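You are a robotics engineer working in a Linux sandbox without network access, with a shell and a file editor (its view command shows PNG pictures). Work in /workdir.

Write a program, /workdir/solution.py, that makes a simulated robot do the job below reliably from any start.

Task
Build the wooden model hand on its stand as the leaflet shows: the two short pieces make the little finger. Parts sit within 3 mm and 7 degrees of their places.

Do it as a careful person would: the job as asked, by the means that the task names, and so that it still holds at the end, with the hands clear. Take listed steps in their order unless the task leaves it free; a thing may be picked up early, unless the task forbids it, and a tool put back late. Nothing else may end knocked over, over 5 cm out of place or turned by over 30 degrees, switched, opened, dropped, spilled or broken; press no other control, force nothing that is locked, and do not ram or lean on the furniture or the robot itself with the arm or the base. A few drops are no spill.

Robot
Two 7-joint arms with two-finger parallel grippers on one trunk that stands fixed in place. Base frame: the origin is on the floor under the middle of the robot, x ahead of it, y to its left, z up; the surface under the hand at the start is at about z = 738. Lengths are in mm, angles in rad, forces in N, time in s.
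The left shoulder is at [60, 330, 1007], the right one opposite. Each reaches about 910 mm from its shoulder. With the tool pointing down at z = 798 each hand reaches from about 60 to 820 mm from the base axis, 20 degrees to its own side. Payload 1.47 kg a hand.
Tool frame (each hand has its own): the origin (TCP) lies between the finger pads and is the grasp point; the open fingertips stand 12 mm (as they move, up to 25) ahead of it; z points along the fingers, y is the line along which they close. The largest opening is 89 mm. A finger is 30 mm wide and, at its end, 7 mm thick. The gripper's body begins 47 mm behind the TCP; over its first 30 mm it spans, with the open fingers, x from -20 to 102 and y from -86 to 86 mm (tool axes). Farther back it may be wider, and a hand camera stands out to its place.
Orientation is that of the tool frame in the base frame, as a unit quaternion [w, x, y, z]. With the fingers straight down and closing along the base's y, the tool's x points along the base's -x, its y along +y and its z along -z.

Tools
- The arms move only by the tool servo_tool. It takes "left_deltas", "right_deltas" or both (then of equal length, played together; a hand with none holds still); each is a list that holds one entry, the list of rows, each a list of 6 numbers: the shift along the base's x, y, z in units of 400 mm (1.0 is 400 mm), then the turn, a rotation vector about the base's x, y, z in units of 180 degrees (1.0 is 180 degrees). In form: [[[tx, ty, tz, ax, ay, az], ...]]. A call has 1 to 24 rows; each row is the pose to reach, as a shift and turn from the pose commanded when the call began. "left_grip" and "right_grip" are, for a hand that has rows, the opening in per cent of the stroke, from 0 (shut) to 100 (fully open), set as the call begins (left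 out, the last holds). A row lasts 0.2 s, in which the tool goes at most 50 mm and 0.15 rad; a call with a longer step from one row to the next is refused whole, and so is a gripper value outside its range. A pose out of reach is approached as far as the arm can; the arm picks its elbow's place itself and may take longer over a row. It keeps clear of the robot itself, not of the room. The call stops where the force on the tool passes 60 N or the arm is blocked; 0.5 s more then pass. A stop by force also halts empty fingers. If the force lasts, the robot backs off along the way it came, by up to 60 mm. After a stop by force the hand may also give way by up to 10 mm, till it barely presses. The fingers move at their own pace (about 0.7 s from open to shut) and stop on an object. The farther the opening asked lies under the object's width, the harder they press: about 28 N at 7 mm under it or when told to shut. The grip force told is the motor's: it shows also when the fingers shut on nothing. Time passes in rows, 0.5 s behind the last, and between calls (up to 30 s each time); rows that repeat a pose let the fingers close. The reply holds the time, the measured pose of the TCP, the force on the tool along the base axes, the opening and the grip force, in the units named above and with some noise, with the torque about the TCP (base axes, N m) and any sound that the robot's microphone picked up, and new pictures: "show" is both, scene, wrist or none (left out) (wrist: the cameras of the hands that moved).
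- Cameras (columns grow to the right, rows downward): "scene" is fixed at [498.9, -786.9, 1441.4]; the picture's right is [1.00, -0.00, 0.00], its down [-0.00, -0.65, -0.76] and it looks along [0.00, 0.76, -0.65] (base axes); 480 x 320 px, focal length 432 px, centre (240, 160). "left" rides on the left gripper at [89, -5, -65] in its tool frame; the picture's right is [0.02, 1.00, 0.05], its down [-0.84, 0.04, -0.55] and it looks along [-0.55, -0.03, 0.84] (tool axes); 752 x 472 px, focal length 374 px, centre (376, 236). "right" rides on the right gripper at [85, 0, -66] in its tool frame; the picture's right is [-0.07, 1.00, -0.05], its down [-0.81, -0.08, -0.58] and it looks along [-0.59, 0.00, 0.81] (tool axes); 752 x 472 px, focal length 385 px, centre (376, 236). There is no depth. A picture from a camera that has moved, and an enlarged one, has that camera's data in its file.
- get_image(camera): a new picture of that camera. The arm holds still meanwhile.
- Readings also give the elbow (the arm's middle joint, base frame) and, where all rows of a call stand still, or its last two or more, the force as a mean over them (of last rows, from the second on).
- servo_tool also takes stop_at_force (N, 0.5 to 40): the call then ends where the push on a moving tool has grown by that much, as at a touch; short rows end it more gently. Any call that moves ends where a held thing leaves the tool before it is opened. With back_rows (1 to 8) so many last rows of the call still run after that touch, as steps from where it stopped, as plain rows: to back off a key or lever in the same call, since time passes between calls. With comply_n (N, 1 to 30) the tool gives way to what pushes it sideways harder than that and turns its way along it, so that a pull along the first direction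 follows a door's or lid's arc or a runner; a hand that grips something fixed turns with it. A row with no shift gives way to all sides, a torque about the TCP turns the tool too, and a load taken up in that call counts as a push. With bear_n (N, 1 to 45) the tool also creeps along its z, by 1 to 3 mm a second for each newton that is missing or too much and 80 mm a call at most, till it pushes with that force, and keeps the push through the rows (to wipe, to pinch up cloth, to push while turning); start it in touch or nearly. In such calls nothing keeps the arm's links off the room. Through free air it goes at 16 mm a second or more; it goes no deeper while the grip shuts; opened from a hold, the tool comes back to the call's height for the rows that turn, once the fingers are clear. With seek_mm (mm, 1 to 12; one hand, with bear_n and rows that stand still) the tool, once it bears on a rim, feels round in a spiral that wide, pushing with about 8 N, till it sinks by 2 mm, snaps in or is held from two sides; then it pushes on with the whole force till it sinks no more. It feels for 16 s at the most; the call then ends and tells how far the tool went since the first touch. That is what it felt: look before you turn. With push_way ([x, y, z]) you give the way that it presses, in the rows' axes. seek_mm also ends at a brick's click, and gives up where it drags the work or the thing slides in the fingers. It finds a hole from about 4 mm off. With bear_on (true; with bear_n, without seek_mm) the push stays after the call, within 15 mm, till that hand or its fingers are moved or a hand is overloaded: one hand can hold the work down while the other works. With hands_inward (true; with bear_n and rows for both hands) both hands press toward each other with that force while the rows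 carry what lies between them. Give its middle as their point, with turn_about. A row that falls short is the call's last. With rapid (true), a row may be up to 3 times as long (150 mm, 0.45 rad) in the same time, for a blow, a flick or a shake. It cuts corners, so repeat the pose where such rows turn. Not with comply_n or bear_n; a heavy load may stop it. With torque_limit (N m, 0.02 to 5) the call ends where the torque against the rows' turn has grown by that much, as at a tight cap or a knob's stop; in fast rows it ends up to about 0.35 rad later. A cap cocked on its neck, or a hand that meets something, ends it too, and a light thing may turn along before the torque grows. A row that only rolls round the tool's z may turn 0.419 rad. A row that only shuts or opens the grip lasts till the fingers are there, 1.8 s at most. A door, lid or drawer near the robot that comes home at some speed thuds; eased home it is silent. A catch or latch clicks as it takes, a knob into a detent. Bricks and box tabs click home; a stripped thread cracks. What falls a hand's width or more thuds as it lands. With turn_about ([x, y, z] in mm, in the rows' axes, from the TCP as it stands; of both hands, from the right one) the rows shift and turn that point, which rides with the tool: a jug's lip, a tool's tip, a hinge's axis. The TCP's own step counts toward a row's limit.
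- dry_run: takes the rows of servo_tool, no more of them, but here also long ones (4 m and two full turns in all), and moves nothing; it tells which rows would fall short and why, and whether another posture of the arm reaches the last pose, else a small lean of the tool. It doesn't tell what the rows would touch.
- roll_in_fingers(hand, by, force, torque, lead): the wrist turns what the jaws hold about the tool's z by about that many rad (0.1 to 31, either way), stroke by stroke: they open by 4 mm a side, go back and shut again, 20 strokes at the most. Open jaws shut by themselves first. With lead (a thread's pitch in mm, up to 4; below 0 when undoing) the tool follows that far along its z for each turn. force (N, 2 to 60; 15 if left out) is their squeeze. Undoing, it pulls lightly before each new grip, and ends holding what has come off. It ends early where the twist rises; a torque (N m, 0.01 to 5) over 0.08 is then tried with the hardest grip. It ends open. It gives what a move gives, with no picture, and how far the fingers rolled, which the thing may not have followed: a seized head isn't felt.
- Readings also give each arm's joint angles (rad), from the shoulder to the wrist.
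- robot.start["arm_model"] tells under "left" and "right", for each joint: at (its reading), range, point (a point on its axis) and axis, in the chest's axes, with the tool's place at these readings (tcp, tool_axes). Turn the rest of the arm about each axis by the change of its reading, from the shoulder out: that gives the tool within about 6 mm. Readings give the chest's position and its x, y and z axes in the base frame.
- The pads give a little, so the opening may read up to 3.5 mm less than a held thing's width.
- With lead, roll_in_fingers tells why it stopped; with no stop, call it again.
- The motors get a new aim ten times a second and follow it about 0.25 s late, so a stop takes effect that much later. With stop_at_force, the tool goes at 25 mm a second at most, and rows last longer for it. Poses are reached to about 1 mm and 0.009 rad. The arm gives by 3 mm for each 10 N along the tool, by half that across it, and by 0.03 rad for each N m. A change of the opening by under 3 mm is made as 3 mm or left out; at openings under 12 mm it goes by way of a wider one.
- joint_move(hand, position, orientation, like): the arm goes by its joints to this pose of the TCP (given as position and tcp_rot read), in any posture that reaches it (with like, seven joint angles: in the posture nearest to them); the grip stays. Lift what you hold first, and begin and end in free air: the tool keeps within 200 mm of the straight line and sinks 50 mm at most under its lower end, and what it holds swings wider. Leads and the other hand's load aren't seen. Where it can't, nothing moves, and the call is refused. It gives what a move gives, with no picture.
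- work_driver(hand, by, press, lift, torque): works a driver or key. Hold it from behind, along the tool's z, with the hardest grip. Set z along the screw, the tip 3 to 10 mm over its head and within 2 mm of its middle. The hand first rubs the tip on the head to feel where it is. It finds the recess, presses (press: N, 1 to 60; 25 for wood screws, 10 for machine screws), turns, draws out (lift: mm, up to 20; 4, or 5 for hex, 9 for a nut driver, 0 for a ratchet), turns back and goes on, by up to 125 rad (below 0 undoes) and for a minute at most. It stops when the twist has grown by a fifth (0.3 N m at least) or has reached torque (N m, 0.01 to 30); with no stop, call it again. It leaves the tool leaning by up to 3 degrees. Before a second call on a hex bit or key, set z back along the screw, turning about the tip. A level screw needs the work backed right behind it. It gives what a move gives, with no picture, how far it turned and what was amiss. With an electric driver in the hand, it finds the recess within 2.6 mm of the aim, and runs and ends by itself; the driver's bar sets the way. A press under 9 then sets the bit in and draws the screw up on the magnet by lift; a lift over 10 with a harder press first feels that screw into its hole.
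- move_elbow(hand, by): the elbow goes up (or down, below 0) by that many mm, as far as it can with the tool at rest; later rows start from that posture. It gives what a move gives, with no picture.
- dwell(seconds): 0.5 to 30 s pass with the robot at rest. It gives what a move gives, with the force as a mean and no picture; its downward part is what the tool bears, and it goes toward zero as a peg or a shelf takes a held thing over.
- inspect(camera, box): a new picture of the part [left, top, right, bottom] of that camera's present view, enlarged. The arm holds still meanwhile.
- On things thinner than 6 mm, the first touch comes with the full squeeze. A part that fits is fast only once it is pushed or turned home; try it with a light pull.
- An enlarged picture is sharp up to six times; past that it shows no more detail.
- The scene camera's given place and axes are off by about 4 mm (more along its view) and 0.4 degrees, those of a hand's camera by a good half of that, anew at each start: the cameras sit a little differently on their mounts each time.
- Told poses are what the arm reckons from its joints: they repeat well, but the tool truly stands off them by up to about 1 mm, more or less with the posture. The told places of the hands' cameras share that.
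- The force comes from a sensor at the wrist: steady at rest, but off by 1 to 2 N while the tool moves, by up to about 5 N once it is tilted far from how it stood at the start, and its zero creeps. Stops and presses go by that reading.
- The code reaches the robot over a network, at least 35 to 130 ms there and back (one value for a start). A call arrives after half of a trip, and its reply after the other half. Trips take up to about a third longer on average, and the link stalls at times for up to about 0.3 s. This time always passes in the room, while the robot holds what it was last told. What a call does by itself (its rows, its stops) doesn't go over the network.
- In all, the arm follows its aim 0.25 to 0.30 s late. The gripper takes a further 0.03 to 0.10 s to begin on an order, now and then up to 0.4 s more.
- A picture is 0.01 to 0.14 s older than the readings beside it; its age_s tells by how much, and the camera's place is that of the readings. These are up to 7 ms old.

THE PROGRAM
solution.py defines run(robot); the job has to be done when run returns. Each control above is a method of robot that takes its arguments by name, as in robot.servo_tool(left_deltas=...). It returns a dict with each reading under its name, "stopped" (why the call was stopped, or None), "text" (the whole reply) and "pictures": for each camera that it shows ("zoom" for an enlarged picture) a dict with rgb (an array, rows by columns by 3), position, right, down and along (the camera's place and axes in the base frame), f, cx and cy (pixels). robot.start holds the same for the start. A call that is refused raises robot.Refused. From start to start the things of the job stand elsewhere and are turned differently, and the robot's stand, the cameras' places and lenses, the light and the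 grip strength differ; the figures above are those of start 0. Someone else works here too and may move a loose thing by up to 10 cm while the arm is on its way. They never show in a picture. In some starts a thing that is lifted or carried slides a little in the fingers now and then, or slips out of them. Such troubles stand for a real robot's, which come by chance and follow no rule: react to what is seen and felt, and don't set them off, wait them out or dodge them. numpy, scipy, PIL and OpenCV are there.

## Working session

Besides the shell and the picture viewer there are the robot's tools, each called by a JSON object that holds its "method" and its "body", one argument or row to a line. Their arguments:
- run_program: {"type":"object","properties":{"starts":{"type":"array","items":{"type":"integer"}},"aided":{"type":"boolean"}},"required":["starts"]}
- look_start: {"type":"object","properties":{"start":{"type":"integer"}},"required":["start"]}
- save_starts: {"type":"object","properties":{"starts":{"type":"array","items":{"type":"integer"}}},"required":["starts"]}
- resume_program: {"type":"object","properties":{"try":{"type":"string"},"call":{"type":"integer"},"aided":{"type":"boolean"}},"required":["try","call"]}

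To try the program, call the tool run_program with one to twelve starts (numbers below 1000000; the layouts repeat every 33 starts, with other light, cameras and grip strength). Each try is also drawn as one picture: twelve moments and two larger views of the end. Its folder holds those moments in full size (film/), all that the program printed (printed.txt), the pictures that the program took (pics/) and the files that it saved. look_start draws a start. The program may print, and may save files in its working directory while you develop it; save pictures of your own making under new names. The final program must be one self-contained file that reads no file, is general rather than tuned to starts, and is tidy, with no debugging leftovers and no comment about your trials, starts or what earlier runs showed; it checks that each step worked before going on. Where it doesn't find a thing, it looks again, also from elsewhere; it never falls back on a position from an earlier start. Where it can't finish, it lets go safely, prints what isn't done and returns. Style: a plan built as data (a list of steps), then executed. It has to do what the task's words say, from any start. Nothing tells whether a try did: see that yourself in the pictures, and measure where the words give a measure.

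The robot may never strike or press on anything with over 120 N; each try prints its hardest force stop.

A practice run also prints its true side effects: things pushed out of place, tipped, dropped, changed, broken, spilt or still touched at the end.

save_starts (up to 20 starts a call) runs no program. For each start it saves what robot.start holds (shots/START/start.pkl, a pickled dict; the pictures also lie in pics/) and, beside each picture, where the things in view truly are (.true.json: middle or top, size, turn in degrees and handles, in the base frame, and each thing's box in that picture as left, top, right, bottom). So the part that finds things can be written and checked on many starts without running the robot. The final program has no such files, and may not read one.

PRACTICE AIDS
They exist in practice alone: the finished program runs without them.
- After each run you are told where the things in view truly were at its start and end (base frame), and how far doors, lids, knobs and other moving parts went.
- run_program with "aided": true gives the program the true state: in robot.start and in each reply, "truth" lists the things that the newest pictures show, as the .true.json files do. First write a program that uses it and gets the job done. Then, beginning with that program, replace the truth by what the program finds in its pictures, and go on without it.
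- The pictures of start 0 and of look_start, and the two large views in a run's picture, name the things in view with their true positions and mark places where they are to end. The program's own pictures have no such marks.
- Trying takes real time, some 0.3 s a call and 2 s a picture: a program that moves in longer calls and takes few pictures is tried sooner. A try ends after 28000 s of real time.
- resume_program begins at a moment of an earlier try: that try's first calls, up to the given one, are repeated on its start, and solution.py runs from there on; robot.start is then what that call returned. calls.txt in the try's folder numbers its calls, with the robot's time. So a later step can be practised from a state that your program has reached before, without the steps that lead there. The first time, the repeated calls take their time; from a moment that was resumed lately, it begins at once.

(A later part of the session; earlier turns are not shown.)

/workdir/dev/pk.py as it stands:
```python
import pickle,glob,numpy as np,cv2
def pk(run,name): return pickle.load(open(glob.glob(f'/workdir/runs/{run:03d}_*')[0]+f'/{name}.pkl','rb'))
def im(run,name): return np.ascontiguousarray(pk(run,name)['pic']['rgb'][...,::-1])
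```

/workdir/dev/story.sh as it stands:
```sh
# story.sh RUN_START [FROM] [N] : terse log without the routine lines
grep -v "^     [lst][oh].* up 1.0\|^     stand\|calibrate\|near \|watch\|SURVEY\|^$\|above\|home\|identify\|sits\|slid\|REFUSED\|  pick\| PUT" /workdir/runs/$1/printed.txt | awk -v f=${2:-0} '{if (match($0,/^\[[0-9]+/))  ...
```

```bash
cd /workdir && cat src/a_geometry.py src/b_shapes.py; cat dev/trace.py dev/fault.py
```

```text
"""Builds the wooden model hand on its stand.

The parts are found by fitting their outlines to pictures from several sides.
Grasps and paths are searched with a model of the arms and of what stands on
the table. Lengths are in mm, angles in rad; a pose is a 4 x 4 matrix.
"""
import contextlib
import functools
import itertools
from collections import Counter, namedtuple

import cv2
import numpy as np
from scipy import ndimage
from scipy.sparse.csgraph import dijkstra
from scipy.spatial import ConvexHull
from scipy.spatial.transform import Rotation

# ---------------------------------------------------------------- geometry

X, Y, Z = np.eye(3)


def first(candidates):
    """The first candidate that is not empty, or None."""
    return next(filter(None, candidates), None)


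def unit(v):
    return v / np.maximum(np.linalg.norm(v, axis=-1, keepdims=True), 1e-9)


def shift(v):
    pose = np.eye(4)
    pose[:3, 3] = v
    return pose


def turn(rotvec):
    pose = np.eye(4)
    pose[:3, :3] = cv2.Rodrigues(np.array(rotvec, float))[0]
    return pose


def inverse(pose):
    return np.linalg.inv(pose)


def carry(pose, points):
    return np.asarray(points, float) @ pose[:3, :3].T + pose[:3, 3]


def nudged(pose, move, rotvec=(0, 0, 0), about=None):
    """The pose turned about a point (its origin by default) and moved, in base axes."""
    about = pose[:3, 3] if about is None else about
    return shift(about + move) @ turn(rotvec) @ shift(-about) @ pose


def between(a, b):
    """The shift and the rotation vector that lead from pose a to pose b."""
    return b[:3, 3] - a[:3, 3], Rotation.from_matrix(b[:3, :3] @ a[:3, :3].T).as_rotvec()


def distance(a, b):
    return float(np.linalg.norm(b[:3, 3] - a[:3, 3]))


def angle(u, v):
    return float(np.arccos(np.clip(unit(u) @ unit(v), -1, 1)))


def heading(v):
    return float(np.arctan2(v[1], v[0]))


def corners(low, high):
    return np.array(list(itertools.product(*zip(low, high))), float)


def lattice(low, high, step):
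    axes = [np.arange(np.floor(a / step), np.ceil(b / step) + 1) * step for a, b in zip(low, high)]
    return np.stack(np.meshgrid(*axes, indexing="ij"), -1).reshape(-1, len(axes))


# ------------------------------------------------------ shapes of the parts
# Every part is a union of convex solids, at the kit's nominal size, with its
# origin in the middle of its underside. The true size is measured as a factor.

Solid = namedtuple("Solid", "points look")


def loft(sections, power=2.0, count=40):
    """Points of oval sections, each given as (half width, half depth, height)."""
    a = np.linspace(0, 2 * np.pi, count, endpoint=False)
    c, s = (np.sign(v) * np.abs(v) ** (2 / power) for v in (np.cos(a), np.sin(a)))
    return np.vstack([np.c_[w * c, d * s, np.full(count, z)] for w, d, z in sections])


def turned(profile, place=np.eye(4), look="wood"):
    return Solid(carry(place, loft([(r, r, z) for r, z in profile])), look)


PEG_LENGTH = 11.5
TENON_LENGTH = 16.0


def peg(place):
    return turned([(2.9, 0), (2.9, 10.2), (1.7, PEG_LENGTH)], place, "peg")


def ball(r):
    return turned([(r - 2.35, 0), (r - 1.05, 2), (r - 0.45, 4.2), (r - 1.2, 8)])


def joint(r, length):
    body = [(r - 0.3, 8), (r, 9.2), (0.94 * r, length - 1.2), (0.82 * r, length)]
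    return [ball(r), turned(body), peg(shift(length * Z))]


def fingertip(r, waist, length):
    lower = [(r - 0.3, 8), (r, 9.2), (0.945 * r, waist - 1), (0.87 * r, waist)]
    ring = [(0.9 * r, waist), (0.875 * r, waist + 2), (0.825 * r, waist + 5)]
    upper = [(0.885 * r, waist + 5), (0.92 * r, waist + 6), (0.82 * r, length - 0.34 * r),
             (0.68 * r, length - 0.11 * r), (0.4 * r, length)]
    return [ball(r), turned(lower), turned(ring), turned(upper)]


SEATS = {
    "wrist": shift([0, 0, 46.2]),
    "thumb": shift([-50, 0, 36.6]) @ turn(-np.radians(35) * Y),
    "index": shift([-33, 0, 78.5]),
    "middle": shift([-11, 0, 83.5]),
    "ring": shift([11, 0, 79.5]),
    "little": shift([32.5, 0, 73.5]),
    "long joint": shift([0, 0, 35.4]),
    "short joint": shift([0, 0, 23.5]),
}
FINGERS = ("index", "middle", "ring", "little")


def palm():
    body = [(21.1, 12.6, 0), (23.8, 14.9, 2), (32.7, 16.7, 18), (40, 16, 36),
            (43.7, 13.5, 60), (42.8, 11.6, 70), (40.5, 9.3, 72)]
    root = [(7.1, -30), (12.6, -18), (11.8, -1.5), (10.7, 0)]
    knuckle = [(10.3, -12), (9.5, -0.9), (8.2, 0)]
    solids = [Solid(loft(body, 3.4), "wood"), turned(root, SEATS["thumb"]), peg(SEATS["thumb"])]
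    for finger in FINGERS:
        solids += [turned(knuckle, SEATS[finger]), peg(SEATS[finger])]
    return solids


def stand():
    tenon = np.vstack([corners([-11.15, -5.1, 46], [11.15, 5.1, 61.3]),
                       corners([-9.9, -4, 46], [9.9, 4, 62.2])])
    return [turned([(52.5, 0), (55, 2.5), (55, 12.8), (53.9, 15.1)], look="dark"),
            turned([(24.4, 16), (20.8, 34.9), (17, 37)]),
            turned([(16, 37), (19, 42), (18.2, 44.6), (17.4, 46.2)]),
            Solid(tenon, "tenon")]


SHAPES = {
    "stand": stand(),
    "palm": palm(),
    "thumb": fingertip(11.5, 28.5, 56),
    "long joint": joint(9.3, 35.4),
    "short joint": joint(8.1, 23.5),
    "long tip": fingertip(8.6, 24.8, 49.1),
    "short tip": fingertip(7.5, 18.5, 36.2),
}
HEIGHT = {kind: max(s.points[:, 2].max() for s in solids) for kind, solids in SHAPES.items()}
RADIUS = {kind: max(s.points[:, 1].max() for s in solids) for kind, solids in SHAPES.items()}


def sampled(solids, step=2.5):
    """Points on a shape's skin, and a few in its wood and in the air around it."""
    points = np.vstack([solid.points for solid in solids])
    grid = lattice(points.min(0) - 9, points.max(0) + 9, step)
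    height, normal = np.full(len(grid), np.inf), np.zeros_like(grid)
    wooden = np.zeros(len(grid), bool)
    for solid in solids:
        faces = ConvexHull(solid.points).equations
        near = np.flatnonzero(np.all((grid > solid.points.min(0) - 9)
                                     & (grid < solid.points.max(0) + 9), 1))
        over = np.float32(grid[near]) @ np.float32(faces[:, :3].T) + np.float32(faces[:, 3])
        closer = over.max(1) < height[near]
        height[near[closer]] = over.max(1)[closer]
        normal[near[closer]] = faces[over.argmax(1)[closer], :3]
        wooden[near[closer]] = solid.look != "dark"
    shell = np.abs(height) < 0.5 * step
    some = np.random.default_rng(0).permutation
    return (grid[shell] - height[shell, None] * normal[shell],
            some(grid[wooden & (height < -1)])[:150],
            some(grid[wooden & (height > 4) & (height < 9)])[:200])


SKIN, INSIDE, AROUND = (dict(zip(SHAPES, clouds)) for clouds in zip(*map(sampled, SHAPES.values())))
AROUND["stand"] = AROUND["stand"][AROUND["stand"][:, 2] < 36]  # the palm may be on it
BOX = {kind: np.array([[skin.min(0), skin.max(0)]]) for kind, skin in SKIN.items()}
PIECES = ("thumb", "long joint", "short joint", "long tip", "short tip")


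class Part:
    """A part of the kit where it is believed to be, with the pieces that are built onto it."""

    def __init__(self, kind, pose, built=()):
        self.kind = kind
        self.pose = pose
        self.built = list(built)
        self.support = self.evidence = self.merit = 0.0

    @property
    def upright(self):
        return self.pose[2, 2] > 0.7

    @property
    def missing(self):
        """Whether the pictures show its outline's place, but not the outline."""
        return self.support < 0.28 and self.evidence < -8

    def copy(self):
        return Part(self.kind, self.pose, self.built)

    def members(self):
        return [(self.kind, np.eye(4))] + [(step.kind, step.seat) for step in self.built]

    def solids(self, scale):
        """Its solids in the base frame, without the pegs that pieces cover."""
        taken = np.array([carry(step.seat, 7 * Z) for step in self.built]).reshape(-1, 3)
        solids = [(carry(seat, points), look) for kind, seat in self.members() for points, look in SHAPES[kind]]
        return [Solid(carry(self.pose, scale * points), look) for points, look in solids
                if look != "peg" or np.all(np.linalg.norm(taken - points.mean(0), axis=1) > 2)]

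    def points(self, clouds, scale):
        return np.vstack([carry(self.pose, scale * carry(seat, clouds[kind]))
                          for kind, seat in self.members()])

    def middle(self, scale):
        return carry(self.pose, HEIGHT[self.kind] * scale / 2 * Z)

    def sphere(self, scale):
        """The middle and the radius of what a close-up of it should show."""
        return self.middle(scale), 15 + 0.6 * HEIGHT[self.kind]

    def seat(self, step, scale):
        """The pose in which the step's part sits on this one."""
        return self.pose @ shift((scale - 1) * step.seat[:3, 3]) @ step.seat


# ---------------------------------------------------------------- the plan

Step = namedtuple("Step", "name kind seat")

PLAN = [
    Step("palm", "palm", SEATS["wrist"]),
    Step("thumb", "thumb", SEATS["thumb"]),
    Step("index finger's joint", "long joint", SEATS["index"]),
    Step("middle finger's joint", "long joint", SEATS["middle"]),
    Step("ring finger's joint", "long joint", SEATS["ring"]),
    Step("little finger's joint", "short joint", SEATS["little"]),
    Step("index finger's tip", "long tip", SEATS["index"] @ SEATS["long joint"]),
    Step("middle finger's tip", "long tip", SEATS["middle"] @ SEATS["long joint"]),
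    Step("ring finger's tip", "long tip", SEATS["ring"] @ SEATS["long joint"]),
    Step("little finger's tip", "short tip", SEATS["little"] @ SEATS["short joint"]),
]


# ----------------------------------------------------- shape of the gripper

def finger_reach(opening):
    """How far the fingertips stand ahead of the TCP."""
    return np.sqrt(55.0 ** 2 - (opening / 2 - 8.7) ** 2) - 30.0


def finger_boxes(opening):
    """Pads, ribs and links of both fingers as (low, high) corners in the tool frame."""
    y, tip = opening / 2, finger_reach(opening)
    one = np.array([
        [[-15.5, y, tip - 40], [15.5, y + 7, tip]],
        [[-8, y + 2, tip - 50], [8, y + 14, tip - 9]],
        [[-15, min(y + 4, 20), -50], [15, y + 17, tip - 40]],
        [[-7, y + 14, -50], [7, y + 30, tip - 45]],
    ])
    other = one.copy()
    other[:, :, 1] = -one[:, ::-1, 1]
    return np.stack([one, other], 1).reshape(-1, 2, 3)


BODY_BOXES = np.array([
    [[-22, -52, -85], [22, 52, -47]],
    [[-37, -52, -160], [37, 52, -85]],
    [[-58, -18, -122], [-32, 18, -84]],
    [[70, -21, -104], [114, 21, -60]],
    [[30, -15, -135], [95, 15, -90]],
    [[-45, -45, -260], [45, 45, -160]],
], float)


@functools.lru_cache
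def hand_boxes(opening):
    wide = opening / 2 + 42
    return np.vstack([finger_boxes(opening), [[[-10, -wide, -88], [10, wide, -42]]], BODY_BOXES])




# ---- dev tracing (not part of the final program)
import pickle as _pk, time as _tm, traceback as _tb
np.set_printoptions(precision=2, suppress=True, linewidth=200)
_run, _fit, _B, _REC, _TRUE, _N = run, fit, [], [], {}, [0]
def _wrap(cls, name, after=None, before=None):
    f = getattr(cls, name)
    def g(self, *a, **k):
        if before: before(self, *a, **k)
        r = f(self, *a, **k)
        if after: after(self, r, *a, **k)
        return r
    setattr(cls, name, g)
def _p(*a): print(f"[{_N[0]} t{_B[0].link.readings['time']:.0f} c{_tm.process_time():.0f}]", *a, flush=True)
def _called(self, r, control, **k):
    _N[0] += 1
    if r.get('stopped'): _p('  STOP', control, k.get('stop_at_force'), r['stopped'])
    if k.get('seek_mm'): _p('  SEEK', [l for l in r['text'].split('\n') if ':' not in l[:25]])
    for l in r['text'].split('\n'):
        if 'sound' in l or 'heard' in l: _p('  SOUND', l)
_wrap(Link, 'call', _called)
_call = Link.call
def _call2(self, control, **k):
    try: return _call(self, control, **k)
    except Setback as e:
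        _p('  REFUSED', e, *([k['hand'], self.readings[k['hand'] + '_position'], self.readings[k['hand'] + '_joint angles'], np.array(k['position']), np.array(k['like'])] if control == 'joint_move' else [])); raise
Link.call = _call2
_wrap(Bench, '__init__', lambda s, r, *a: _B.append(s))
def _viewed(s, v, camera, picture, point=None):
    v.n = _N[0]; v.gain = s.optics.gains[camera].copy()
_wrap(Bench, 'view', _viewed)
def _pack(v): return dict(camera=v.camera, n=v.n, told=v.told, f=v.f, middle=v.middle, jpg=cv2.imencode('.png' if _N[0] < 0 else '.jpg', v.rgb, [1, 98, 7, 0x111111])[1], hidden=cv2.imencode('.png', v.hidden)[1], gain=v.gain, doubt=v.doubt)
_SEENV = {}
def fit(parts, views, spread=UPRIGHT, reaches=(6, 4, 2.5, 1.5, 1), around=(), calibrate=()):
    import sys
    if not views: return _p('  NO VIEWS')
    who = sys._getframe(1).f_code.co_name
    if who == 'fitted': who = 'sight' if reaches[0] == 7 else 'sits'
    pp = lambda ps: [(p.kind, p.pose.copy(), [s.name for s in p.built], p.support) for p in ps]
    before = pp(parts); op = views[0].optics; o0 = (op.scale, {k: v.copy() for k, v in op.trim.items()})
    _fit(parts, views, spread, reaches, around, calibrate)
    for v in views:
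        if v.n not in _SEENV: _SEENV[v.n] = _pack(v)
    if who == 'match' and reaches[0] == 7: return
    _REC.append(dict(n=_N[0], who=who, before=before, after=pp(parts), around=pp([p for p in around if p not in parts]), views=[v.n for v in views], slack=[v.slack for v in views], spread=spread, reaches=reaches, calibrate=calibrate, optics=o0))
    if who == 'match': return parts[0].support > .45 and _p('  near', ''.join(v.camera[0] for v in views), parts[0].kind, parts[0].middle(op.scale).round(), parts[0].upright, '%.2f' % parts[0].support)
    if who == 'find_tenon' or who == 'identify' and reaches[0] < 8 and parts[0].support < .6: return
    if who == 'sight' and spread[0] is not STEADY: who = 'slid'
    if who == 'slid' and parts[0].support < .55: return
    _p(' ', who, ''.join(v.camera[0] for v in views), *[f"{p.kind} {p.support:.2f} e{p.evidence:.0f} d{between(b[1], p.pose)[0].round(1)} r{np.degrees(between(b[1], p.pose)[1]).round(1)}" for p, b in zip(parts, before)], *([round(op.scale, 3), op.trim['scene'] * [1, 1, 1, 1e3, 1e3, 1e3]] if calibrate == ['scene'] else []))
def _state(s):
    pp = lambda p: p and (p.kind, p.pose.copy(), [t.name for t in p.built], p.support)
    return dict(n=_N[0], who='state', readings={k: v for k, v in s.link.readings.items() if k != 'pictures'}, table=s.table, clutter=np.float32(s.clutter), fixtures=s.fixtures, spots=s.spots, stand=pp(s.stand), hand=pp(s.hand), loose=[pp(p) for p in s.loose],
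                parks={a.name: j for a, j in s.parks.items()}, optics=(s.scale, {k: v.copy() for k, v in s.optics.trim.items()}), held={a.name: (pp(a.held), tuple(a.grip)) for a in s.arms.values() if a.held})
_wrap(Bench, 'tour', lambda s, r: _REC.append(dict(n=_N[0], who='tour', views=[v.n for v in r])) or [_SEENV.setdefault(v.n, _pack(v)) for v in r])
_wrap(Bench, 'watch', lambda s, r, arm, *a: _p('  watch', arm.name, r, arm.pose[:3, 3].round()))
_wrap(Bench, 'find_loose', lambda s, r, sv, w: _p('SURVEY table %.1f' % s.table, *[f"\n     {p.kind} {p.middle(s.scale).round()} up {p.pose[2,2]:.1f} yaw {np.degrees(heading(p.pose[:, 0])):.0f} m{p.merit:.2f} s{p.support:.2f}" for p in s.parts()]))
def _gr(t): return f"tcp{t[:3,3].round(1)} z{t[:3,2].round(2)}"
_wrap(Builder, 'choose', lambda s, m, step: _p('CHOOSE', step.name, m.arm.name, m.part.pose[:3, 3].round(), f"cost {m.grip.cost:.1f}+{m.take.cost:.1f}+{m.give.cost:.1f}", _gr(m.grip.tool), 'to', m.give.tool[:3, 3].round()), lambda s, step: _REC.append(_state(s)))
_wrap(Builder, 'deliver', None, lambda s, arm, step: _REC.append(_state(s)))
_wrap(Builder, 'put', None, lambda s, arm, reach, step=None: _p(' PUT', step and step.name, f"open {arm.opening - arm.grip.width:.1f} cost {reach.cost:.1f}", _gr(reach.tool), 'x', reach.tool[:3, 0].round(1)))
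_wrap(Builder, 'press_home', lambda s, r, arm, goal, up, pin: _p('  home', np.array(misfit(arm.held.pose, goal, up)), s.link.readings[arm.name + '_ft_force']), lambda s, arm, goal, up, pin: _p('  above', np.array(misfit(arm.held.pose, goal, up)), s.link.readings[arm.name + '_ft_force']))
def _noted(s, part, step):
    m, r = between(part.pose, aligned(part, s.base.seat(step, s.scale), False)); _p('  NOTE %.1f mm %.1f deg' % (np.linalg.norm(m), np.degrees(np.linalg.norm(r))))
_wrap(Builder, 'note', None, _noted)
def run(robot):
    try:
        _run(robot)
    except Exception:
        print('CRASH', _tb.format_exc())
    _p('END')
    start = {**robot.start, 'pictures': {n: {**p, 'rgb': np.zeros(p['rgb'].shape[:2] + (0,))} for n, p in robot.start['pictures'].items()}}
    _pk.dump((start, _REC, _SEENV), open('rec.pkl', 'wb'))
    print('\n' * 3000)
# ---- dev only: lets parts fall on purpose, to practise the recovery
_rng, _plan, _put = [None], {}, Builder.put
def _faulty(self, arm, reach, step):
    if _rng[0] is None:
        r = _rng[0] = np.random.default_rng(int(abs(self.link.robot.start['left_position'][1]) * 10))
        for k in FAULTS(r): _plan[PLAN[k].name] = r.choice(KINDS)
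        _p('FAULTS', _plan)
    how = _plan.pop(step.name, None) if step else None
    if how == 'letgo':
        self.visit(arm, reach.loaded); self.let_go(arm); raise Setback('test let go')
    if how:
        if how == 'late': self.visit(arm, reach.loaded); arm.slide(nudged(arm.pose, np.r_[_rng[0].normal(0, 10, 2), 15]))
        if how == 'early': arm.slide(nudged(arm.pose, 30 * Z, _rng[0].normal(0, .2, 3)))
        _p('DROP', how, arm.pose[:3, 3]); arm.set_opening(arm.grip.width + 6); arm.set_opening(0)
    return _put(self, arm, reach, step)
Builder.put = _faulty
FAULTS = lambda r: [0, *r.choice(range(1, 10), 2, replace=False)]
KINDS = ['late', 'early', 'early', 'late', 'letgo']
ACTIONS_PER_STEP = 12
```

```bash
cd /workdir && sh dev/story.sh 027_start352 200 70; cat dev/sim.py; cat dev/lib.py
```

```text
[205] grasp l long joint 0.93 e65 d[ 0. 0. -0.1] r[-0. -0. 0.]
[208] DROP early [404.5 0.6 892.2]
[209] SOUND heard: thud
index finger's joint: the long joint is no longer in the fingers
 palm [651. 64. 842.] up 1.0 yaw -8 m1.16 s0.77 
 short tip [382. 130. 751.] up -0.1 yaw 167 m1.37 s0.88 
 long joint [352. 87. 753.] up -0.0 yaw 17 m1.28 s0.81
[243] CHOOSE index finger's joint left [345. 110. 754.] cost 0.9+0.2+0.3 z[ 0.87 -0. -0.5 ] to [597. 77. 904.]
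[253] grasp l long joint 0.82 e51 d[-0.5 0.5 -0.3] r[-0.1 -0. 0.1]
[261] sight lrs long joint 0.89
[266] sight lrs long joint 0.85
[273] NOTE 0.1 mm 0.4 deg
[273] CHOOSE middle finger's joint left [468. -23. 744.] cost 0.2+0.0+0.3 z[ 0.34 -0. -0.94] to [638. 66. 921.]
[283] grasp l long joint 0.85 e56 d[-0.4 -0.1 0. ] r[-0. -0. -0.]
[290] sight lrs long joint 0.77
[295] sight lrs long joint 0.71
[302] NOTE 0.3 mm 0.4 deg
[302] CHOOSE ring finger's joint left [509. 62. 744.] cost 0.4+0.0+0.6 z[ 0.34 -0. -0.94] to [662. 62. 923.]
[313] grasp l long joint 0.90 e60 d[-0.2 -0.2 -0.4] r[ 0. -0. -0.]
[320] sight lrs long joint 0.80
[325] sight lrs long joint 0.83
[332] NOTE 0.3 mm 0.5 deg
[332] CHOOSE little finger's joint right [ 653. -115. 745.] cost 2.0+0.5+3.4 z[-0.34 -0. -0.94] to [688. 59. 908.]
[343] grasp r short joint 0.92 e60 d[-0.2 0.4 -0.1] r[ 0. -0. 0.]
[351] sight lrs short joint 0.87
[356] sight lrs short joint 0.83
[363] NOTE 0.5 mm 0.1 deg
[363] CHOOSE index finger's tip left [600. -98. 744.] cost 0.1+0.0+0.0 z[ 0.34 -0. -0.94] to [612. 70. 957.]
[375] grasp l long tip 0.93 e55 d[-0.1 -0.1 0.1] r[-0. -0. -0.]
[381] sight lrs long tip 0.87
[386] sight lrs long tip 0.84
[393] NOTE 0.8 mm 1.1 deg
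[393] CHOOSE middle finger's tip left [531. -38. 744.] cost 0.1+0.0+0.4 z[ 0.34 -0. -0.94] to [635. 66. 974.]
[403] grasp l long tip 0.93 e54 d[ 0.1 -0.4 0.7] r[-0. -0. 0.]
[410] sight lrs long tip 0.87
[415] sight lrs long tip 0.87
[422] NOTE 0.5 mm 1.0 deg
[422] CHOOSE ring finger's tip left [679. -63. 744.] cost 0.3+0.3+0.4 z[ 0.34 -0. -0.94] to [662. 63. 971.]
[433] grasp l long tip 0.93 e53 d[ 0. -0.2 -0.1] r[-0. -0. -0.]
[439] sight lrs long tip 0.82
[444] sight lrs long tip 0.91
[451] NOTE 0.4 mm 1.1 deg
[451] CHOOSE little finger's tip left [377. 111. 752.] cost 0.6+1.3+1.3 z[ 0.42 -0.87 -0.25] to [373. 159. 777.]
little finger's tip: the short tip had to be pushed into the open
 palm [651. 65. 841.] up 1.0 yaw -8 m1.09 s0.81 
 short tip [412. 104. 750.] up -0.0 yaw -168 m1.36 s0.88
[493] CHOOSE little finger's tip left [415. 86. 751.] cost 0.1+0.6+0.6 z[-0.13 -0.98 0.13] to [382. 130. 773.]
little finger's tip: the short tip had to be pushed into the open
 palm [651. 65. 842.] up 1.0 yaw -8 m1.09 s0.82 
 short tip [451. 86. 751.] up -0.0 yaw -137 m1.26 s0.81
[536] CHOOSE little finger's tip left [465. 72. 752.] cost 0.9+1.2+1.2 z[-0.76 -0.6 -0.26] to [477. 68. 775.]
[542] STOP servo_tool 6: F
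little finger's tip: the short tip had to be pushed into the open
 palm [651. 65. 841.] up 1.0 yaw -9 m1.07 s0.81 
 short tip [410. 99. 751.] up -0.0 yaw -169 m1.37 s0.89
[577] CHOOSE little finger's tip right [414. 81. 752.] cost 0.1+0.3+0.3 z[-0.12 -0.98 0.13] to [388. 119. 775.]
[583] STOP servo_tool 6: F
little finger's tip: the short tip had to be pushed into the open
 palm [651. 65. 841.] up 1.0 yaw -9 m1.11 s0.82 
 short tip [436. 74. 750.] up -0.0 yaw -173 m1.41 s0.93
[619] CHOOSE little finger's tip left [438. 55. 751.] cost 0.1+0.6+0.6 z[-0.11 -0.99 -0.07] to [404. 74. 774.]
little finger's tip: the short tip had to be pushed into the open
 palm [651. 65. 842.] up 1.0 yaw -8 m1.13 s0.83 
 short tip [474. 96. 751.] up -0.1 yaw -91 m1.33 s0.93
[667] CHOOSE little finger's tip right [493. 96. 752.] cost 0.9+0.9+0.9 z[-0.59 -0.62 -0.52] to [432. 90. 775.]
little finger's tip: the short tip had to be pushed into the open
 palm [651. 65. 841.] up 1.0 yaw -9 m1.10 s0.81 
 short tip [522. 86. 751.] up -0.1 yaw -139 m1.37 s0.88
[710] CHOOSE little finger's tip right [534. 71. 753.] cost 0.9+0.3+0.3 z[-0.73 -0.55 0.39] to [530. 104. 775.]
little finger's tip: the short tip had to be pushed into the open
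# kinematic dry run of the plan on stored worlds: sim.py [-v] L...
import os; os.environ['OMP_NUM_THREADS']=os.environ['OPENBLAS_NUM_THREADS']='1'
exec(open('/workdir/dev/lib.py').read()); cv2.setNumThreads(1)
class Fake:
    class Refused(Exception): pass
    def __init__(s,b): s.b=b; s.r=dict(b.link.readings,stopped=None); s.start=b.link.robot.start; s.n=0; s.width=0; s.lim=1
    def set(s,a,j):
        T=a.frames(j)[0]; x,y,z,w=Rotation.from_matrix(T[:3,:3]).as_quat()
        s.r={**s.r,a.name+'_position':T[:3,3],a.name+'_tcp_rot':[w,x,y,z],a.name+'_joint angles':j}; return s.r
    def joint_move(s,hand,position,orientation,like): s.n+=1; return s.set(s.b.arms[hand],np.array(like))
    def servo_tool(s,**k):
        for a in s.b.arms.values():
            if a.name+'_deltas' in k:
                row=np.array(k[a.name+'_deltas'][0][-1]); goal=nudged(a.frames(a.joints)[0],row[:3]*400,row[3:]*np.pi); j=a.joints
                for _ in range(12):
                    J,e=a.slope(j,goal); d=J.T@np.linalg.solve(J@J.T+1e-4*np.eye(6),e); j=j+d*min(1,.1/max(abs(d).max(),1e-9))
                s.set(a,j)
            if a.name+'_grip' in k: s.r={**s.r,a.name+'_opening':k[a.name+'_grip']*STROKE/100 or s.width-1}
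        return s.r
def dry(b,verbose=False,steps=None):
    f=b.link.robot=Fake(b); log=[]; b.close_up=lambda *a:[]; b.check_unmoved=lambda *a:None; b.identify=lambda *a:None; b.review=lambda:None
    def loc(p,*a): p.support=1; return p
    b.locate=loc; cnt=[0]
    def look(w):
        cnt[0]+=1
        if cnt[0]>1: raise KeyError('survey')
    b.take_stock=look
    b.sight=lambda arm,reach,step,c=0:aligned(arm.held,(b.hand or b.stand).seat(step,b.scale) if step else reach.place.pose,arm.held.kind=='palm')
    b.press_home=lambda arm,goal,*a:not arm.slide(goal@arm.grip.tool)
    pick,put=b.pick,b.put
    def pk(m):
        f.width=m.grip.width; log.append(f"{m.arm.name[0]}{np.degrees(np.arccos(-m.grip.tool[2,2])):.0f}{'p' if m.grip.width<8 else ''}{'_' if m.part.pose[2,2]<.7 else ''}/{m.cost:.1f}"); pick(m)
        if verbose: print(m.part.kind,m.arm.name,m.take.tool[:3,3],m.take.tool[:3,2],'grip',m.grip.tool[:3,3],m.grip.tool[:3,2],np.array([m.grip.cost,m.take.cost,m.give.cost]),m.give.tool[:3,2],round(time.process_time()-t0,1))
    def pt(arm,reach,step=None):
        if not step: log[-1]+='>REST' if reach.place.pose[2,2]>.7 else '>LAY'
        return put(arm,reach,step)
    def ps(m):
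        log.append(f"PUSH{m.arm.name[0]}{(m.take.place.up[:2]*LIFT).round()}")
        try: push(m)
        except Setback as e:
            if 'pushed' not in str(e): raise
        m.part.pose=nudged(m.part.pose,m.take.place.up*LIFT)
    push=b.push; b.push=ps; b.inland=np.ones(GRID_SIZE,bool) if b.inland is None else b.inland
    deliver=b.deliver
    def dl(arm,step):
        p=arm.held
        try: deliver(arm,step)
        except BadGrip:
            log[-1]+='>LETGO'; p.pose=nudged(p.pose,(b.table-p.points(SKIN,b.scale)[:,2].min())*Z); b.loose.append(p)
    b.deliver=dl
    b.pick,b.put=pk,pt; t0=time.process_time()
    if not b.parks:
        b.aim_parks(b.stand.middle(b.scale))
        for a,j in b.parks.items(): b.link.readings=f.set(a,j); a.set_opening(14)
    try: b.execute(); ok=not b.undone(); b.park()
    except (KeyError,Setback) as e: ok=False
    return f"{'ok  ' if ok else 'FAIL'} {time.process_time()-t0:.0f}s j{f.n} "+' '.join(log)
if __name__=='__main__':
    for L in [a for a in sys.argv[1:] if a!='-v']: print(L,dry(world(int(L)),'-v' in sys.argv),flush=True)
import glob,sys,time
sys.path.insert(0,'/workdir/dev')
for f in sorted(glob.glob('/workdir/src/[a-y]_*.py')): exec(compile(open(f).read(),f,'exec'))
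from pk import *; from sheet import sheet; from tab import load
np.set_printoptions(precision=2,suppress=True,linewidth=170)
KIND={'wrist stand':'stand','wooden palm':'palm','thick thumb':'thumb','long finger joint':'long joint','short finger joint':'short joint','long fingertip':'long tip','short fingertip':'short tip'}
def true_part(t):
    P=shift([*t['centre'][:2],t['foot_top_z'][0]])@turn(Z*np.radians(t['yaw']))
    if 'palm' in t['name']: P=P@shift(X*7.9*t['size'][2]/95)
    return Part(KIND[t['name']],P)
def overlay(v,parts,around=(),k=1):
    o=cv2.resize(np.ascontiguousarray(v.rgb[...,::-1]),None,fx=k,fy=k,interpolation=cv2.INTER_CUBIC)
    for p in parts:
        e=v.edges(p,v.surroundings(p,[*parts,*around]),1.2)
        if e is None: continue
        for (x,y),g,r,t in zip(v.project(e.points)[0],e.gap,e.grain,e.trust):
            cv2.circle(o,(int(((x+.5)*k-.5)*16),int(((y+.5)*k-.5)*16)),14,((255,60,0) if t>.5 else (255,255,0)) if t and abs(g)<0.4+0.8*r else (0,0,255),-1,cv2.LINE_AA,4)
    return o
class _R: pass
def survey_data(L):
    S=pickle.load(open(glob.glob(f'/workdir/runs/01[1-4]_start{132+L}/survey.pkl')[0],'rb'))
    r=_R(); r.start={**S[0][2],'pictures':{n:p for n,p,_ in S[:3]}}
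    link=Link(r); arms={n:Arm(link,n) for n in('left','right')}; op=Optics(); views=[]; T={}
    for n,p,rd in S:
        link.readings=rd; op.balance(n,p['rgb']); v=View(p,n,op)
        for a in arms.values():
            for h,m in a.hulls(): v.paint(v.hidden,h,m)
        views.append(v)
        for t in rd.get('truth') or []:
            if 'centre' in t: T[(t['name'],round(t['centre'][0]/15),round(t['centre'][1]/15))]=t
    U=[]
    for t in T.values():
        if not any(u['name']==t['name'] and np.linalg.norm(np.subtract(u['centre'],t['centre']))<12 for u in U): U.append(t)
    return views,U,arms
def crops(views,parts,r=70,size=150,around=()):
    out=[]
    for v in views:
        px,d=v.project(parts[0].middle(v.optics.scale)); h=r*v.f/d; k=size/2/h
        if d<20 or k>8: out.append(np.zeros((size,size,3),np.uint8)); continue
        o=overlay(v,parts,around,k); hid=cv2.resize(v.hidden,o.shape[1::-1])>0; o[hid]=o[hid]//2+np.uint8([60,0,60])
        out.append(cv2.warpAffine(o,np.float32([[1,0,size/2-px[0]*k],[0,1,size/2-px[1]*k]]),(size,size)))
    return out
STEP={s.name:s for s in PLAN}
class Rec:
    def __init__(s,run):
        s.dir=sorted(glob.glob(f'/workdir/runs/{run}' if '_' in str(run) else f'/workdir/runs/*_start{run}'))[-1]; s.start,s.recs,s.V=pickle.load(open(s.dir+'/rec.pkl','rb'))
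    def at(s,n,who=None): return [r for r in s.recs if r['n']==n and (r['who']==who if who else r['who'] not in('state','tour'))]
    def optics(s,r): op=Optics(); op.scale=r['optics'][0]; op.trim={k:v.copy() for k,v in r['optics'][1].items()}; return op
    def view(s,n,op):
        d=s.V[n]; op.gains[d['camera']]=d['gain']; T=d['told']
        v=View(dict(rgb=cv2.imdecode(d['jpg'],1),position=T[:3,3],right=T[:3,0],down=T[:3,1],along=T[:3,2],f=d['f'],cx=d['middle'][0]+.5,cy=d['middle'][1]+.5),d['camera'],op)
        v.hidden=cv2.imdecode(d['hidden'],0); v.doubt=d['doubt']; return v
    def part(s,t):
        if not t: return None
        p=Part(t[0],t[1].copy(),[STEP[n] for n in t[2]]); p.support=t[3]; return p
    def builder(s,r):
        rb=_R(); rb.start={**s.start,'pictures':{n:{**p,'rgb':np.zeros(p['rgb'].shape[:2]+(3,),np.uint8)} for n,p in s.start['pictures'].items()}}
        b=Builder(rb); b.link.readings=r['readings']; b.optics=s.optics(r); b.fixtures=r.get('fixtures',b.fixtures); b.table,b.clutter,b.spots=r['table'],r['clutter'],r['spots']
        b.stand,b.hand,b.loose=s.part(r['stand']),s.part(r['hand']),[s.part(p) for p in r['loose']]; b.parks={b.arms[n]:j for n,j in r['parks'].items()}
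        for n,(p,g) in r['held'].items(): b.arms[n].held,b.arms[n].grip=s.part(p),Grip(*g)
        return b
def shade(v,o): h=cv2.resize(v.hidden,o.shape[1::-1])>0; o[h]=o[h]//2+np.uint8([60,0,60]); return o
def world(L):
    R=Rec.__new__(Rec); R.start,r=pickle.load(open(f'/workdir/dev/worlds/{L}.pkl','rb')); return R.builder(r)
def plan_view(b,size=250):
    im=np.zeros((400,520,3),np.uint8); at=lambda p:(int((620-p[1])/2.4),int((1100-p[0])/2.4))
    for p in b.clutter[np.argsort(b.clutter[:,2])]:
        h=p[2]-b.table
        if p[3]<40: cv2.circle(im,at(p),1,(120,120,120) if p[3]>10 else (255,120,0) if p[3]==2 else (0,int(max(0,255-1.6*h)),255),-1)
    for q in b.parts():
        for p in q.points(SKIN,b.scale)[::3]: cv2.circle(im,at(p),1,(255,255,255),-1)
    for p in b.spots: cv2.circle(im,at(p),5,(0,255,0),2)
    return im
```

```bash
cd /workdir && cat src/e_survey.py
```

```text
# --------------------------------------------- finding what is on the table

WOOD, MAT, PALE, DARK = range(4)
TABLE_GUESS = 740.0
CELL = 4.0
GRID_LOW = np.array([180.0, -600.0])
GRID_SIZE = (220, 350)
FARTHEST = 950.0
BOARD_HEIGHT = 12.0
LEAFLET_LEAN = np.radians(28)
LEAFLET_DEPTH = 195.0


def homography(view, z):
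    """The mapping from the cells of a level plane to the view's pixels."""
    plane = np.array([[0, CELL, GRID_LOW[0]], [CELL, 0, GRID_LOW[1]], [0, 0, z], [0, 0, 1]])
    lens = np.array([[view.f, 0, view.middle[0]], [0, view.f, view.middle[1]], [0, 0, 1]])
    return lens @ inverse(view.pose)[:3] @ plane


def summed(views, images, z):
    """The sum of the views' images, laid on the cells of a level plane."""
    flags = cv2.INTER_LINEAR | cv2.WARP_INVERSE_MAP
    return sum(cv2.warpPerspective(image, homography(view, z), GRID_SIZE[::-1], flags=flags)
               for view, image in zip(views, images))


def shares(views, stuffs, z):
    """For each cell of a level plane, the share of the views that show each stuff there."""
    counts = summed(views, stuffs, z)
    seen = counts.sum(2, keepdims=True)
    return counts / np.maximum(seen, 1) * (seen > 2.5)


def table_height(views, guess):
    """The height at which the views agree best on where the mat shows."""
    stuffs = [view.stuffs() for view in views]
    heights = guess + np.arange(-36, 37, 2.0)
    mats = [shares(views, stuffs, z)[..., MAT] for z in heights]
    return heights[np.argmax([np.sum(np.square(np.gradient(mat))) for mat in mats])]


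def places_of(cells):
    return GRID_LOW + CELL * np.asarray(cells)


def cells_at(image, places):
    return ndimage.map_coordinates(image, ((places - GRID_LOW) / CELL).T, order=0)


Leaflet = namedtuple("Leaflet", "middle back right half")
Guess = namedtuple("Guess", "likeness kind poses")


def longest_edge(points, ways):
    """The longest straight run among border points that face the same way."""
    line = max(((np.abs((points - p) @ w) < 6) & (ways @ w > 0.95) for p, w in zip(points, ways)), key=np.sum)
    edge, back = points[line], unit(ways[line].mean(0))
    along = np.linalg.svd(edge - edge.mean(0), full_matrices=False)[2][0]
    back = unit(back - (back @ along) * along)
    right = back[::-1] * [1, -1]
    stations = np.sort((edge - edge.mean(0)) @ right)
    run = max(np.split(stations, np.flatnonzero(np.diff(stations) > 130) + 1), key=len)
    return Leaflet(edge.mean(0) + right * (run[0] + run[-1]) / 2, back, right, np.ptp(run) / 2 + 15)


def peaks(image, blur, count):
    """The places of an image's highest peaks."""
    image = ndimage.gaussian_filter(image, blur / CELL)
    tops = np.argwhere((image == ndimage.maximum_filter(image, 5)) & (image > 0.02 * image.max()))
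    return places_of(tops[np.argsort(-image[tuple(tops.T)])[:count]])


def spins(count):
    return [turn(2 * np.pi * k / count * Z) for k in range(count)]


def freedom(part):
    """How far a part that rests on the table may shift and turn, in its own axes; it may lie aslant."""
    vertical = np.abs(part.pose[2, :3]) > 0.7
    return np.r_[np.where(vertical, 1.0, 20), np.where(vertical, 0.5, 1e-4 if part.upright else 0.04)]


def lying_poses(kind, scale, count):
    """The poses of a part that lies on the origin, pointing so many ways."""
    tilt, sides = (0.03, (1,)) if kind in PIECES else (0.1, (1, -1))
    return [spin @ shift(0.94 * RADIUS[kind] * scale * Z) @ turn(side * (np.pi / 2 + tilt) * X)
            @ shift(-HEIGHT[kind] * scale / 2 * Z) for spin in spins(count) for side in sides]


def merit(part):
    return part.merit


class Survey:
    """What a set of whole pictures from several sides shows on the table."""

    def __init__(self, views, table):
        self.views, self.table = views, table
        self.optics = views[0].optics
        stuffs = [view.stuffs() for view in views]
        self.ground = shares(views, stuffs, table)
        self.raised = shares(views, stuffs, table + BOARD_HEIGHT)
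        self.plain = self.raised[..., PALE] + self.raised[..., DARK]
        mat = ndimage.binary_opening(self.ground[..., MAT] > 0.4, iterations=2)
        top = np.zeros(GRID_SIZE, np.uint8)
        if mat.any():
            cv2.fillConvexPoly(top, cv2.convexHull(np.int32(np.argwhere(mat)[:, ::-1])), 1)
        self.inland = ndimage.binary_erosion(top, iterations=8)
        self.leaflets = self.find_leaflets()
        self.top = ndimage.binary_dilation(top, iterations=7) & ~self.under_leaflets()
        self.top[int((FARTHEST - GRID_LOW[0]) / CELL):] = False
        self.boards = ndimage.binary_opening((self.plain > 0.6) & (self.raised[..., MAT] < 0.15), iterations=2)
        self.wood = self.carve(stuffs, ndimage.binary_erosion(top))
        self.parts = []

    def carve(self, stuffs, mat):
        """How likely each cell above the table is to hold wood: no view may show anything else there.

        The table's rim and the floor are wooden too, so near them it should also show in front of the mat.
        What glares in front of the bare mat may be wood.
        """
        bare = mat & ~ndimage.binary_dilation(ndimage.binary_erosion(self.boards, iterations=5), iterations=9)
        votes = []
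        for view, stuff in zip(self.views, stuffs):
            on_mat, on_bare = (cv2.warpPerspective(np.float32(mask), homography(view, self.table), view.hidden.shape[::-1])
                               for mask in (mat, bare))
            other = (1.6 * stuff[..., MAT] + 0.8 * (stuff[..., PALE] + stuff[..., DARK])) * (1 - view.glare * on_bare)
            votes.append(np.dstack([cv2.erode(other, None), stuff[..., WOOD] * on_mat, stuff.sum(2)]))
        layers = (cv2.split(summed(self.views, votes, self.table + height)) for height in np.arange(0, 245, CELL))
        return np.dstack([np.exp(-against) * np.minimum(0.3 + 0.5 * proof + self.inland, 1) * (seen > 2.5)
                          for against, proof, seen in layers])

    def find_leaflets(self):
        """The lower edges of the kit's leaflet and of one that stands to its right."""
        mat = self.ground[..., MAT]
        pale = ndimage.gaussian_filter(self.ground[..., PALE] - mat, 1.0)
        slope = np.dstack(np.gradient(pale))
        border = (np.linalg.norm(slope, axis=2) > 0.15) & (np.abs(pale) < 0.4)
        points, ways = places_of(np.argwhere(border)), unit(slope[border])
        likely = np.sum(ways * unit(points), 1) > 0.25
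        likely &= (cells_at(mat, points - 10 * ways) > 0.6) & (cells_at(pale, points + 10 * ways) > 0.4)
        for depth in (60, 100, 135):
            likely &= cells_at(mat, points + depth * ways) < 0.5
        leaflets = []
        while len(leaflets) < 2 and likely.sum() > 20:
            leaflet = longest_edge(points[likely], ways[likely])
            if leaflet.half < 45:
                break
            leaflets.append(leaflet)
            likely &= (ways @ leaflet.back > 0.8) & ((points - leaflet.middle) @ leaflet.right > leaflet.half)
        return leaflets

    def under_leaflets(self):
        places = places_of(np.dstack(np.indices(GRID_SIZE)))
        under = np.zeros(GRID_SIZE, bool)
        for middle, back, right, half in self.leaflets:
            under |= ((places - middle) @ back > 0) & (np.abs((places - middle) @ right) < half)
        return under

    def wood_at(self, points):
        cells = (points - np.r_[GRID_LOW, self.table]) / CELL
        return ndimage.map_coordinates(self.wood, np.moveaxis(cells, -1, 0), order=0)

    def likeness(self, kind, poses):
        """How much more wood there is inside the part than around it, at each pose."""
        inside, around = (
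            self.wood_at(probes[kind] * self.optics.scale @ poses[:, :3, :3].transpose(0, 2, 1)
                         + poses[:, None, :3, 3]).mean(1) for probes in (INSIDE, AROUND))
        return inside - around

    def guess(self, kind, place, levels, rests):
        """The likeliest of some ways in which a part may rest near a place."""
        upright_piece = kind in PIECES and len(rests) == 1
        offsets = lattice([-2, -2], [2, 2], 1) * (2.5 if upright_piece else 6)
        spots = [shift([*place + offset, self.table + level]) for offset in offsets for level in levels]
        poses = (np.array(spots)[:, None] @ np.array(rests)).reshape(-1, 4, 4)
        likeness = self.likeness(kind, poses)
        pose = poses[likeness.argmax()]
        if upright_piece:
            return Guess(likeness.max(), kind, [shift([*pose[:2, 3], self.table + level]) for level in levels])
        reverse = nudged(pose, 0 * Z, np.pi * Z, Part(kind, pose).middle(self.optics.scale))
        return Guess(likeness.max(), kind, [pose, reverse])

    def guesses(self, kinds, place, levels):
        """What may stand or lie near a place."""
        for kind in sorted(set(kinds)):
            lying = np.array_split(lying_poses(kind, self.optics.scale, 24), 8)[:4 * (kind != "stand")]
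            for rests in (spins(1 if kind in PIECES else 24), *lying):
                yield self.guess(kind, place, levels, rests)

    def levels_at(self, place):
        """The heights above the table on which a piece may rest: its own, and that of the board."""
        row, column = np.int32((place - GRID_LOW) / CELL)
        below = self.plain[max(row - 4, 0):row + 5, max(column - 4, 0):column + 5]
        return [0, BOARD_HEIGHT * self.optics.scale][:1 + (below.mean() > 0.25)]

    def match(self, kind, poses, views=None, built=()):
        """The part at that one of the poses which fits the pictures best."""
        tries = [Part(kind, pose, built) for pose in poses]
        near = [part for part in self.parts if distance(part.pose, poses[0]) < 160]
        for part in tries:
            fit([part], views or self.views, freedom(part), (8, 6, 4, 3, 2, 1.5) if views else (7, 5, 3, 2, 2), near)
            part.merit = part.support + 0.5 * self.likeness(kind, part.pose[None])[0]
        return max(tries, key=merit)

    def accept(self, part):
        """Notes a part as found and takes its wood out of the search."""
        self.parts.append(part)
        skin = carry(part.pose, SKIN[part.kind] * self.optics.scale)
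        cells = np.round((skin - np.r_[GRID_LOW, self.table]) / CELL).astype(int)
        low = np.maximum(cells.min(0) - 4, 0)
        block = self.wood[tuple(slice(a, b) for a, b in zip(low, cells.max(0) + 5))]
        mask = np.zeros(block.shape, bool)
        mask[tuple(np.clip(cells - low, 0, np.array(block.shape) - 1).T)] = True
        block[ndimage.binary_fill_holes(ndimage.binary_dilation(mask))] = 0

    def confirmed(self, part):
        """The part fitted once more, provided that it fits well."""
        part = self.match(part.kind, [part.pose], built=part.built)
        if part.support < SEEN or part.merit < 0.55:
            raise Setback(f"the {part.kind} is not in sight")
        return part

    def likeliest(self, kind, column):
        """The best match for the stand or the palm among the bulks in a map of wood."""
        places = peaks((column - ndimage.gaussian_filter(column, 40 / CELL)) * self.top, 12, 12)
        guesses = sorted((guess for place in places for guess in self.guesses([kind], place, [0])),
                         key=lambda guess: -guess.likeness - 0.15 * guess.poses[0][2, 2])
        poses = [pose for guess in guesses[:7] if guess.likeness > 0.1 for pose in guess.poses]
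        if not poses:
            raise Setback(f"the {kind} is not in sight")
        return self.match(kind, poses)

    def likeliest_stand(self):
        """The best match where wood stands in the middle of a plain ring."""
        ring = np.abs(np.hypot(*np.indices((25, 25)) - 12) * CELL - 40) < 6
        ringed = ndimage.percentile_filter(self.plain, 30, footprint=ring)
        return self.likeliest("stand", self.wood[..., 2:16].mean(2) * ringed)

    def find_palm(self):
        """The loose palm. Lying, it is nearly round, so then it is tried in every direction."""
        palm = self.likeliest("palm", self.wood[..., 2:16].mean(2))
        if not palm.upright:
            centre = INSIDE["palm"].mean(0) * self.optics.scale
            guesses = (self.guess("palm", (carry(palm.pose, centre) - carry(rest, centre))[:2], [0], [rest])
                       for rest in lying_poses("palm", self.optics.scale, 24))
            palm = self.match("palm", [guess.poses[0] for guess in guesses])
        return self.confirmed(palm)

    def find_hand(self, stand, built):
        """The palm on the stand, with these pieces built onto it, or None if the stand is bare."""
        wrist = stand.seat(PLAN[0], self.optics.scale)
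        if self.wood_at(carry(wrist, lattice([-4, -4, 30], [4, 4, 58], 4))).mean() < 0.4:
            return None
        inside = Part("palm", np.eye(4), built).points(INSIDE, self.optics.scale)
        poses = sorted((wrist @ spin for spin in spins(48)), key=lambda pose: -self.wood_at(carry(pose, inside)).mean())
        return self.confirmed(self.match("palm", poses[:6], built=built))

    def find_pieces(self, wanted, near_views, former, mistakes):
        """Accepts as many of the wanted pieces as can be made out; doubtful ones are seen from close by.

        A piece counts for more where the former survey had it, and for less where a mistake was made.
        """
        scale, wanted, found = self.optics.scale, list(wanted), []

        def overlap(a, b):
            return np.linalg.norm((a.middle(scale) - b.middle(scale))[:2]) < 13

        def rated(part):
            part.merit += 0.25 * any(part.kind == old.kind and distance(part.pose, old.pose) < 4 for old in former)
            part.merit -= 0.1 * sum(overlap(part, old) * (1 + (part.kind == old.kind)) for old in mistakes)
            return part

        def readings(place, share, least, views=None):
            guesses = list(self.guesses(wanted, place, self.levels_at(place)))
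            enough = max([least] + [share * guess.likeness for guess in guesses])
            return [rated(self.match(kind, poses, views)) for likeness, kind, poses in guesses if likeness > enough]

        def take(parts):
            for part in sorted(parts, key=merit, reverse=True):
                if part.kind in wanted and not any(overlap(part, other) for other in found):
                    self.accept(part)
                    wanted.remove(part.kind)
                    found.append(part)

        column = self.wood[..., 2:12].mean(2) + self.wood[..., 2:4].mean(2) / 2
        places = peaks((column - ndimage.grey_opening(column, 9)) * self.top, 4, 36)
        tries = [rated(self.match(old.kind, [old.pose])) for old in former if old.kind in wanted]
        tries += [part for place in places for part in readings(place, 0.8, 0.5)]
        take(part for part in tries if part.merit > 1.15)
        places = [place for place in places if all(np.linalg.norm(part.middle(scale)[:2] - place) > 13 for part in found)]
        tries += [part for place in places for part in readings(place, 0.5, 0.05)]
        visited, limit = [], len(wanted) + 3
        for part in sorted(tries, key=lambda part: -part.merit - part.support - part.evidence / 150):
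            if wanted and len(visited) < limit and not any(overlap(part, other) for other in found + visited):
                visited.append(part)
                views = near_views(part.middle(scale))
                seen = [self.match(part.kind, [part.pose], views), *readings(part.middle(scale)[:2], 0.4, 0.05, views)]
                take(part for part in seen if part.support > SURE)
        mistakes += [part for part in visited if not any(overlap(part, other) for other in found)]
        return found

    def space_around(self, parts):
        """How far each cell of the table lies from the nearest of these parts."""
        free = np.ones(GRID_SIZE, bool)
        free[0, 0] = False
        for part in parts:
            cells = np.int32((part.points(SKIN, self.optics.scale)[:, :2] - GRID_LOW) / CELL + 0.5)
            free[tuple(np.clip(cells, 0, np.array(GRID_SIZE) - 1).T)] = False
        return ndimage.distance_transform_edt(free) * CELL

    def board_pegs(self):
        """The cells in which a peg may stand on a board: there, the pictures have a dark spot."""
        spots = [cv2.morphologyEx(np.log(view.light + 20), cv2.MORPH_BLACKHAT, np.ones((11, 11))) > 0.15
                 for view in self.views]
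        votes = [np.float32((spot - 0.25) * (view.hidden == 0)) for view, spot in zip(self.views, spots)]
        pegs = summed(self.views, votes, self.table + 14.5) > 0
        pegs &= ndimage.binary_erosion(ndimage.binary_fill_holes(self.boards), iterations=3)
        return ndimage.binary_dilation(pegs & (self.space_around(part for part in self.parts if not part.upright) > 6))

    def clutter(self):
        """Points, each with a radius, on all that is no part of the kit."""
        places = places_of(np.dstack(np.indices(GRID_SIZE)))
        open_top = self.inland & ~self.under_leaflets() & (self.space_around(self.parts) > 14)
        pegs = self.board_pegs()
        boards = (self.boards | pegs) & self.top
        heights = np.where(pegs, 17.5, 10.5) * self.optics.scale
        clouds = [padded(np.c_[places[boards], self.table + heights[boards]], 2.0)]
        wood = ndimage.maximum_filter(self.wood, (1, 1, 3))[..., 4:] > 0.45
        heights = CELL * (3 + np.cumprod(wood, 2).sum(2)) * open_top
        heights[heights > 80] += 40
        for height in np.arange(14, heights.max(), 6.0):
            clouds.append(padded(np.insert(places[heights > height], 2, self.table + height, 1), 4.0))
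        return np.vstack([*clouds, self.backdrop()])

    def backdrop(self):
        """Points, each with a radius, on the leaflets and on the wall behind them."""
        clouds = [np.zeros((0, 4))]
        for middle, back, right, half in self.leaflets:
            up = np.arange(0, 286, 15.0)
            front, radius = up * np.tan(LEAFLET_LEAN) + 6, 13 + 0.05 * up
            lines = [(share, front) for share in np.linspace(-1, 1, int(half / 7))]
            lines += itertools.product((-1, 1), np.linspace(front, LEAFLET_DEPTH, 14)[1:])
            for share, depth in lines:
                line = middle + np.outer(share * (half - radius), right) + np.outer(depth, back)
                clouds.append(padded(np.c_[line, self.table + up], radius))
        for middle, back, right, _ in self.leaflets[:1]:
            across, up = lattice([-800, 0], [800, 800], 60).T
            clouds.append(padded(np.c_[middle + np.outer(across, right) + 235 * back, self.table + up], 45.0))
        return np.vstack(clouds)

    def free_spots(self):
        """Places on the bare mat, the handiest first."""
        bare = (self.ground[..., MAT] > 0.5) & ~self.under_leaflets()
        space = np.minimum(ndimage.distance_transform_edt(bare) * CELL, 80)
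        places = places_of(np.dstack(np.indices(GRID_SIZE)))
        worth = np.where(space > 40, space - 0.2 * np.linalg.norm(places - [480, 0], axis=2), -np.inf)
        spots = []
        while len(spots) < 7 and np.isfinite(worth.max()):
            spots.append(places.reshape(-1, 2)[worth.argmax()])
            worth[np.linalg.norm(places - spots[-1], axis=2) < 90] = -np.inf
        return [np.r_[spot, self.table] for spot in spots]
```

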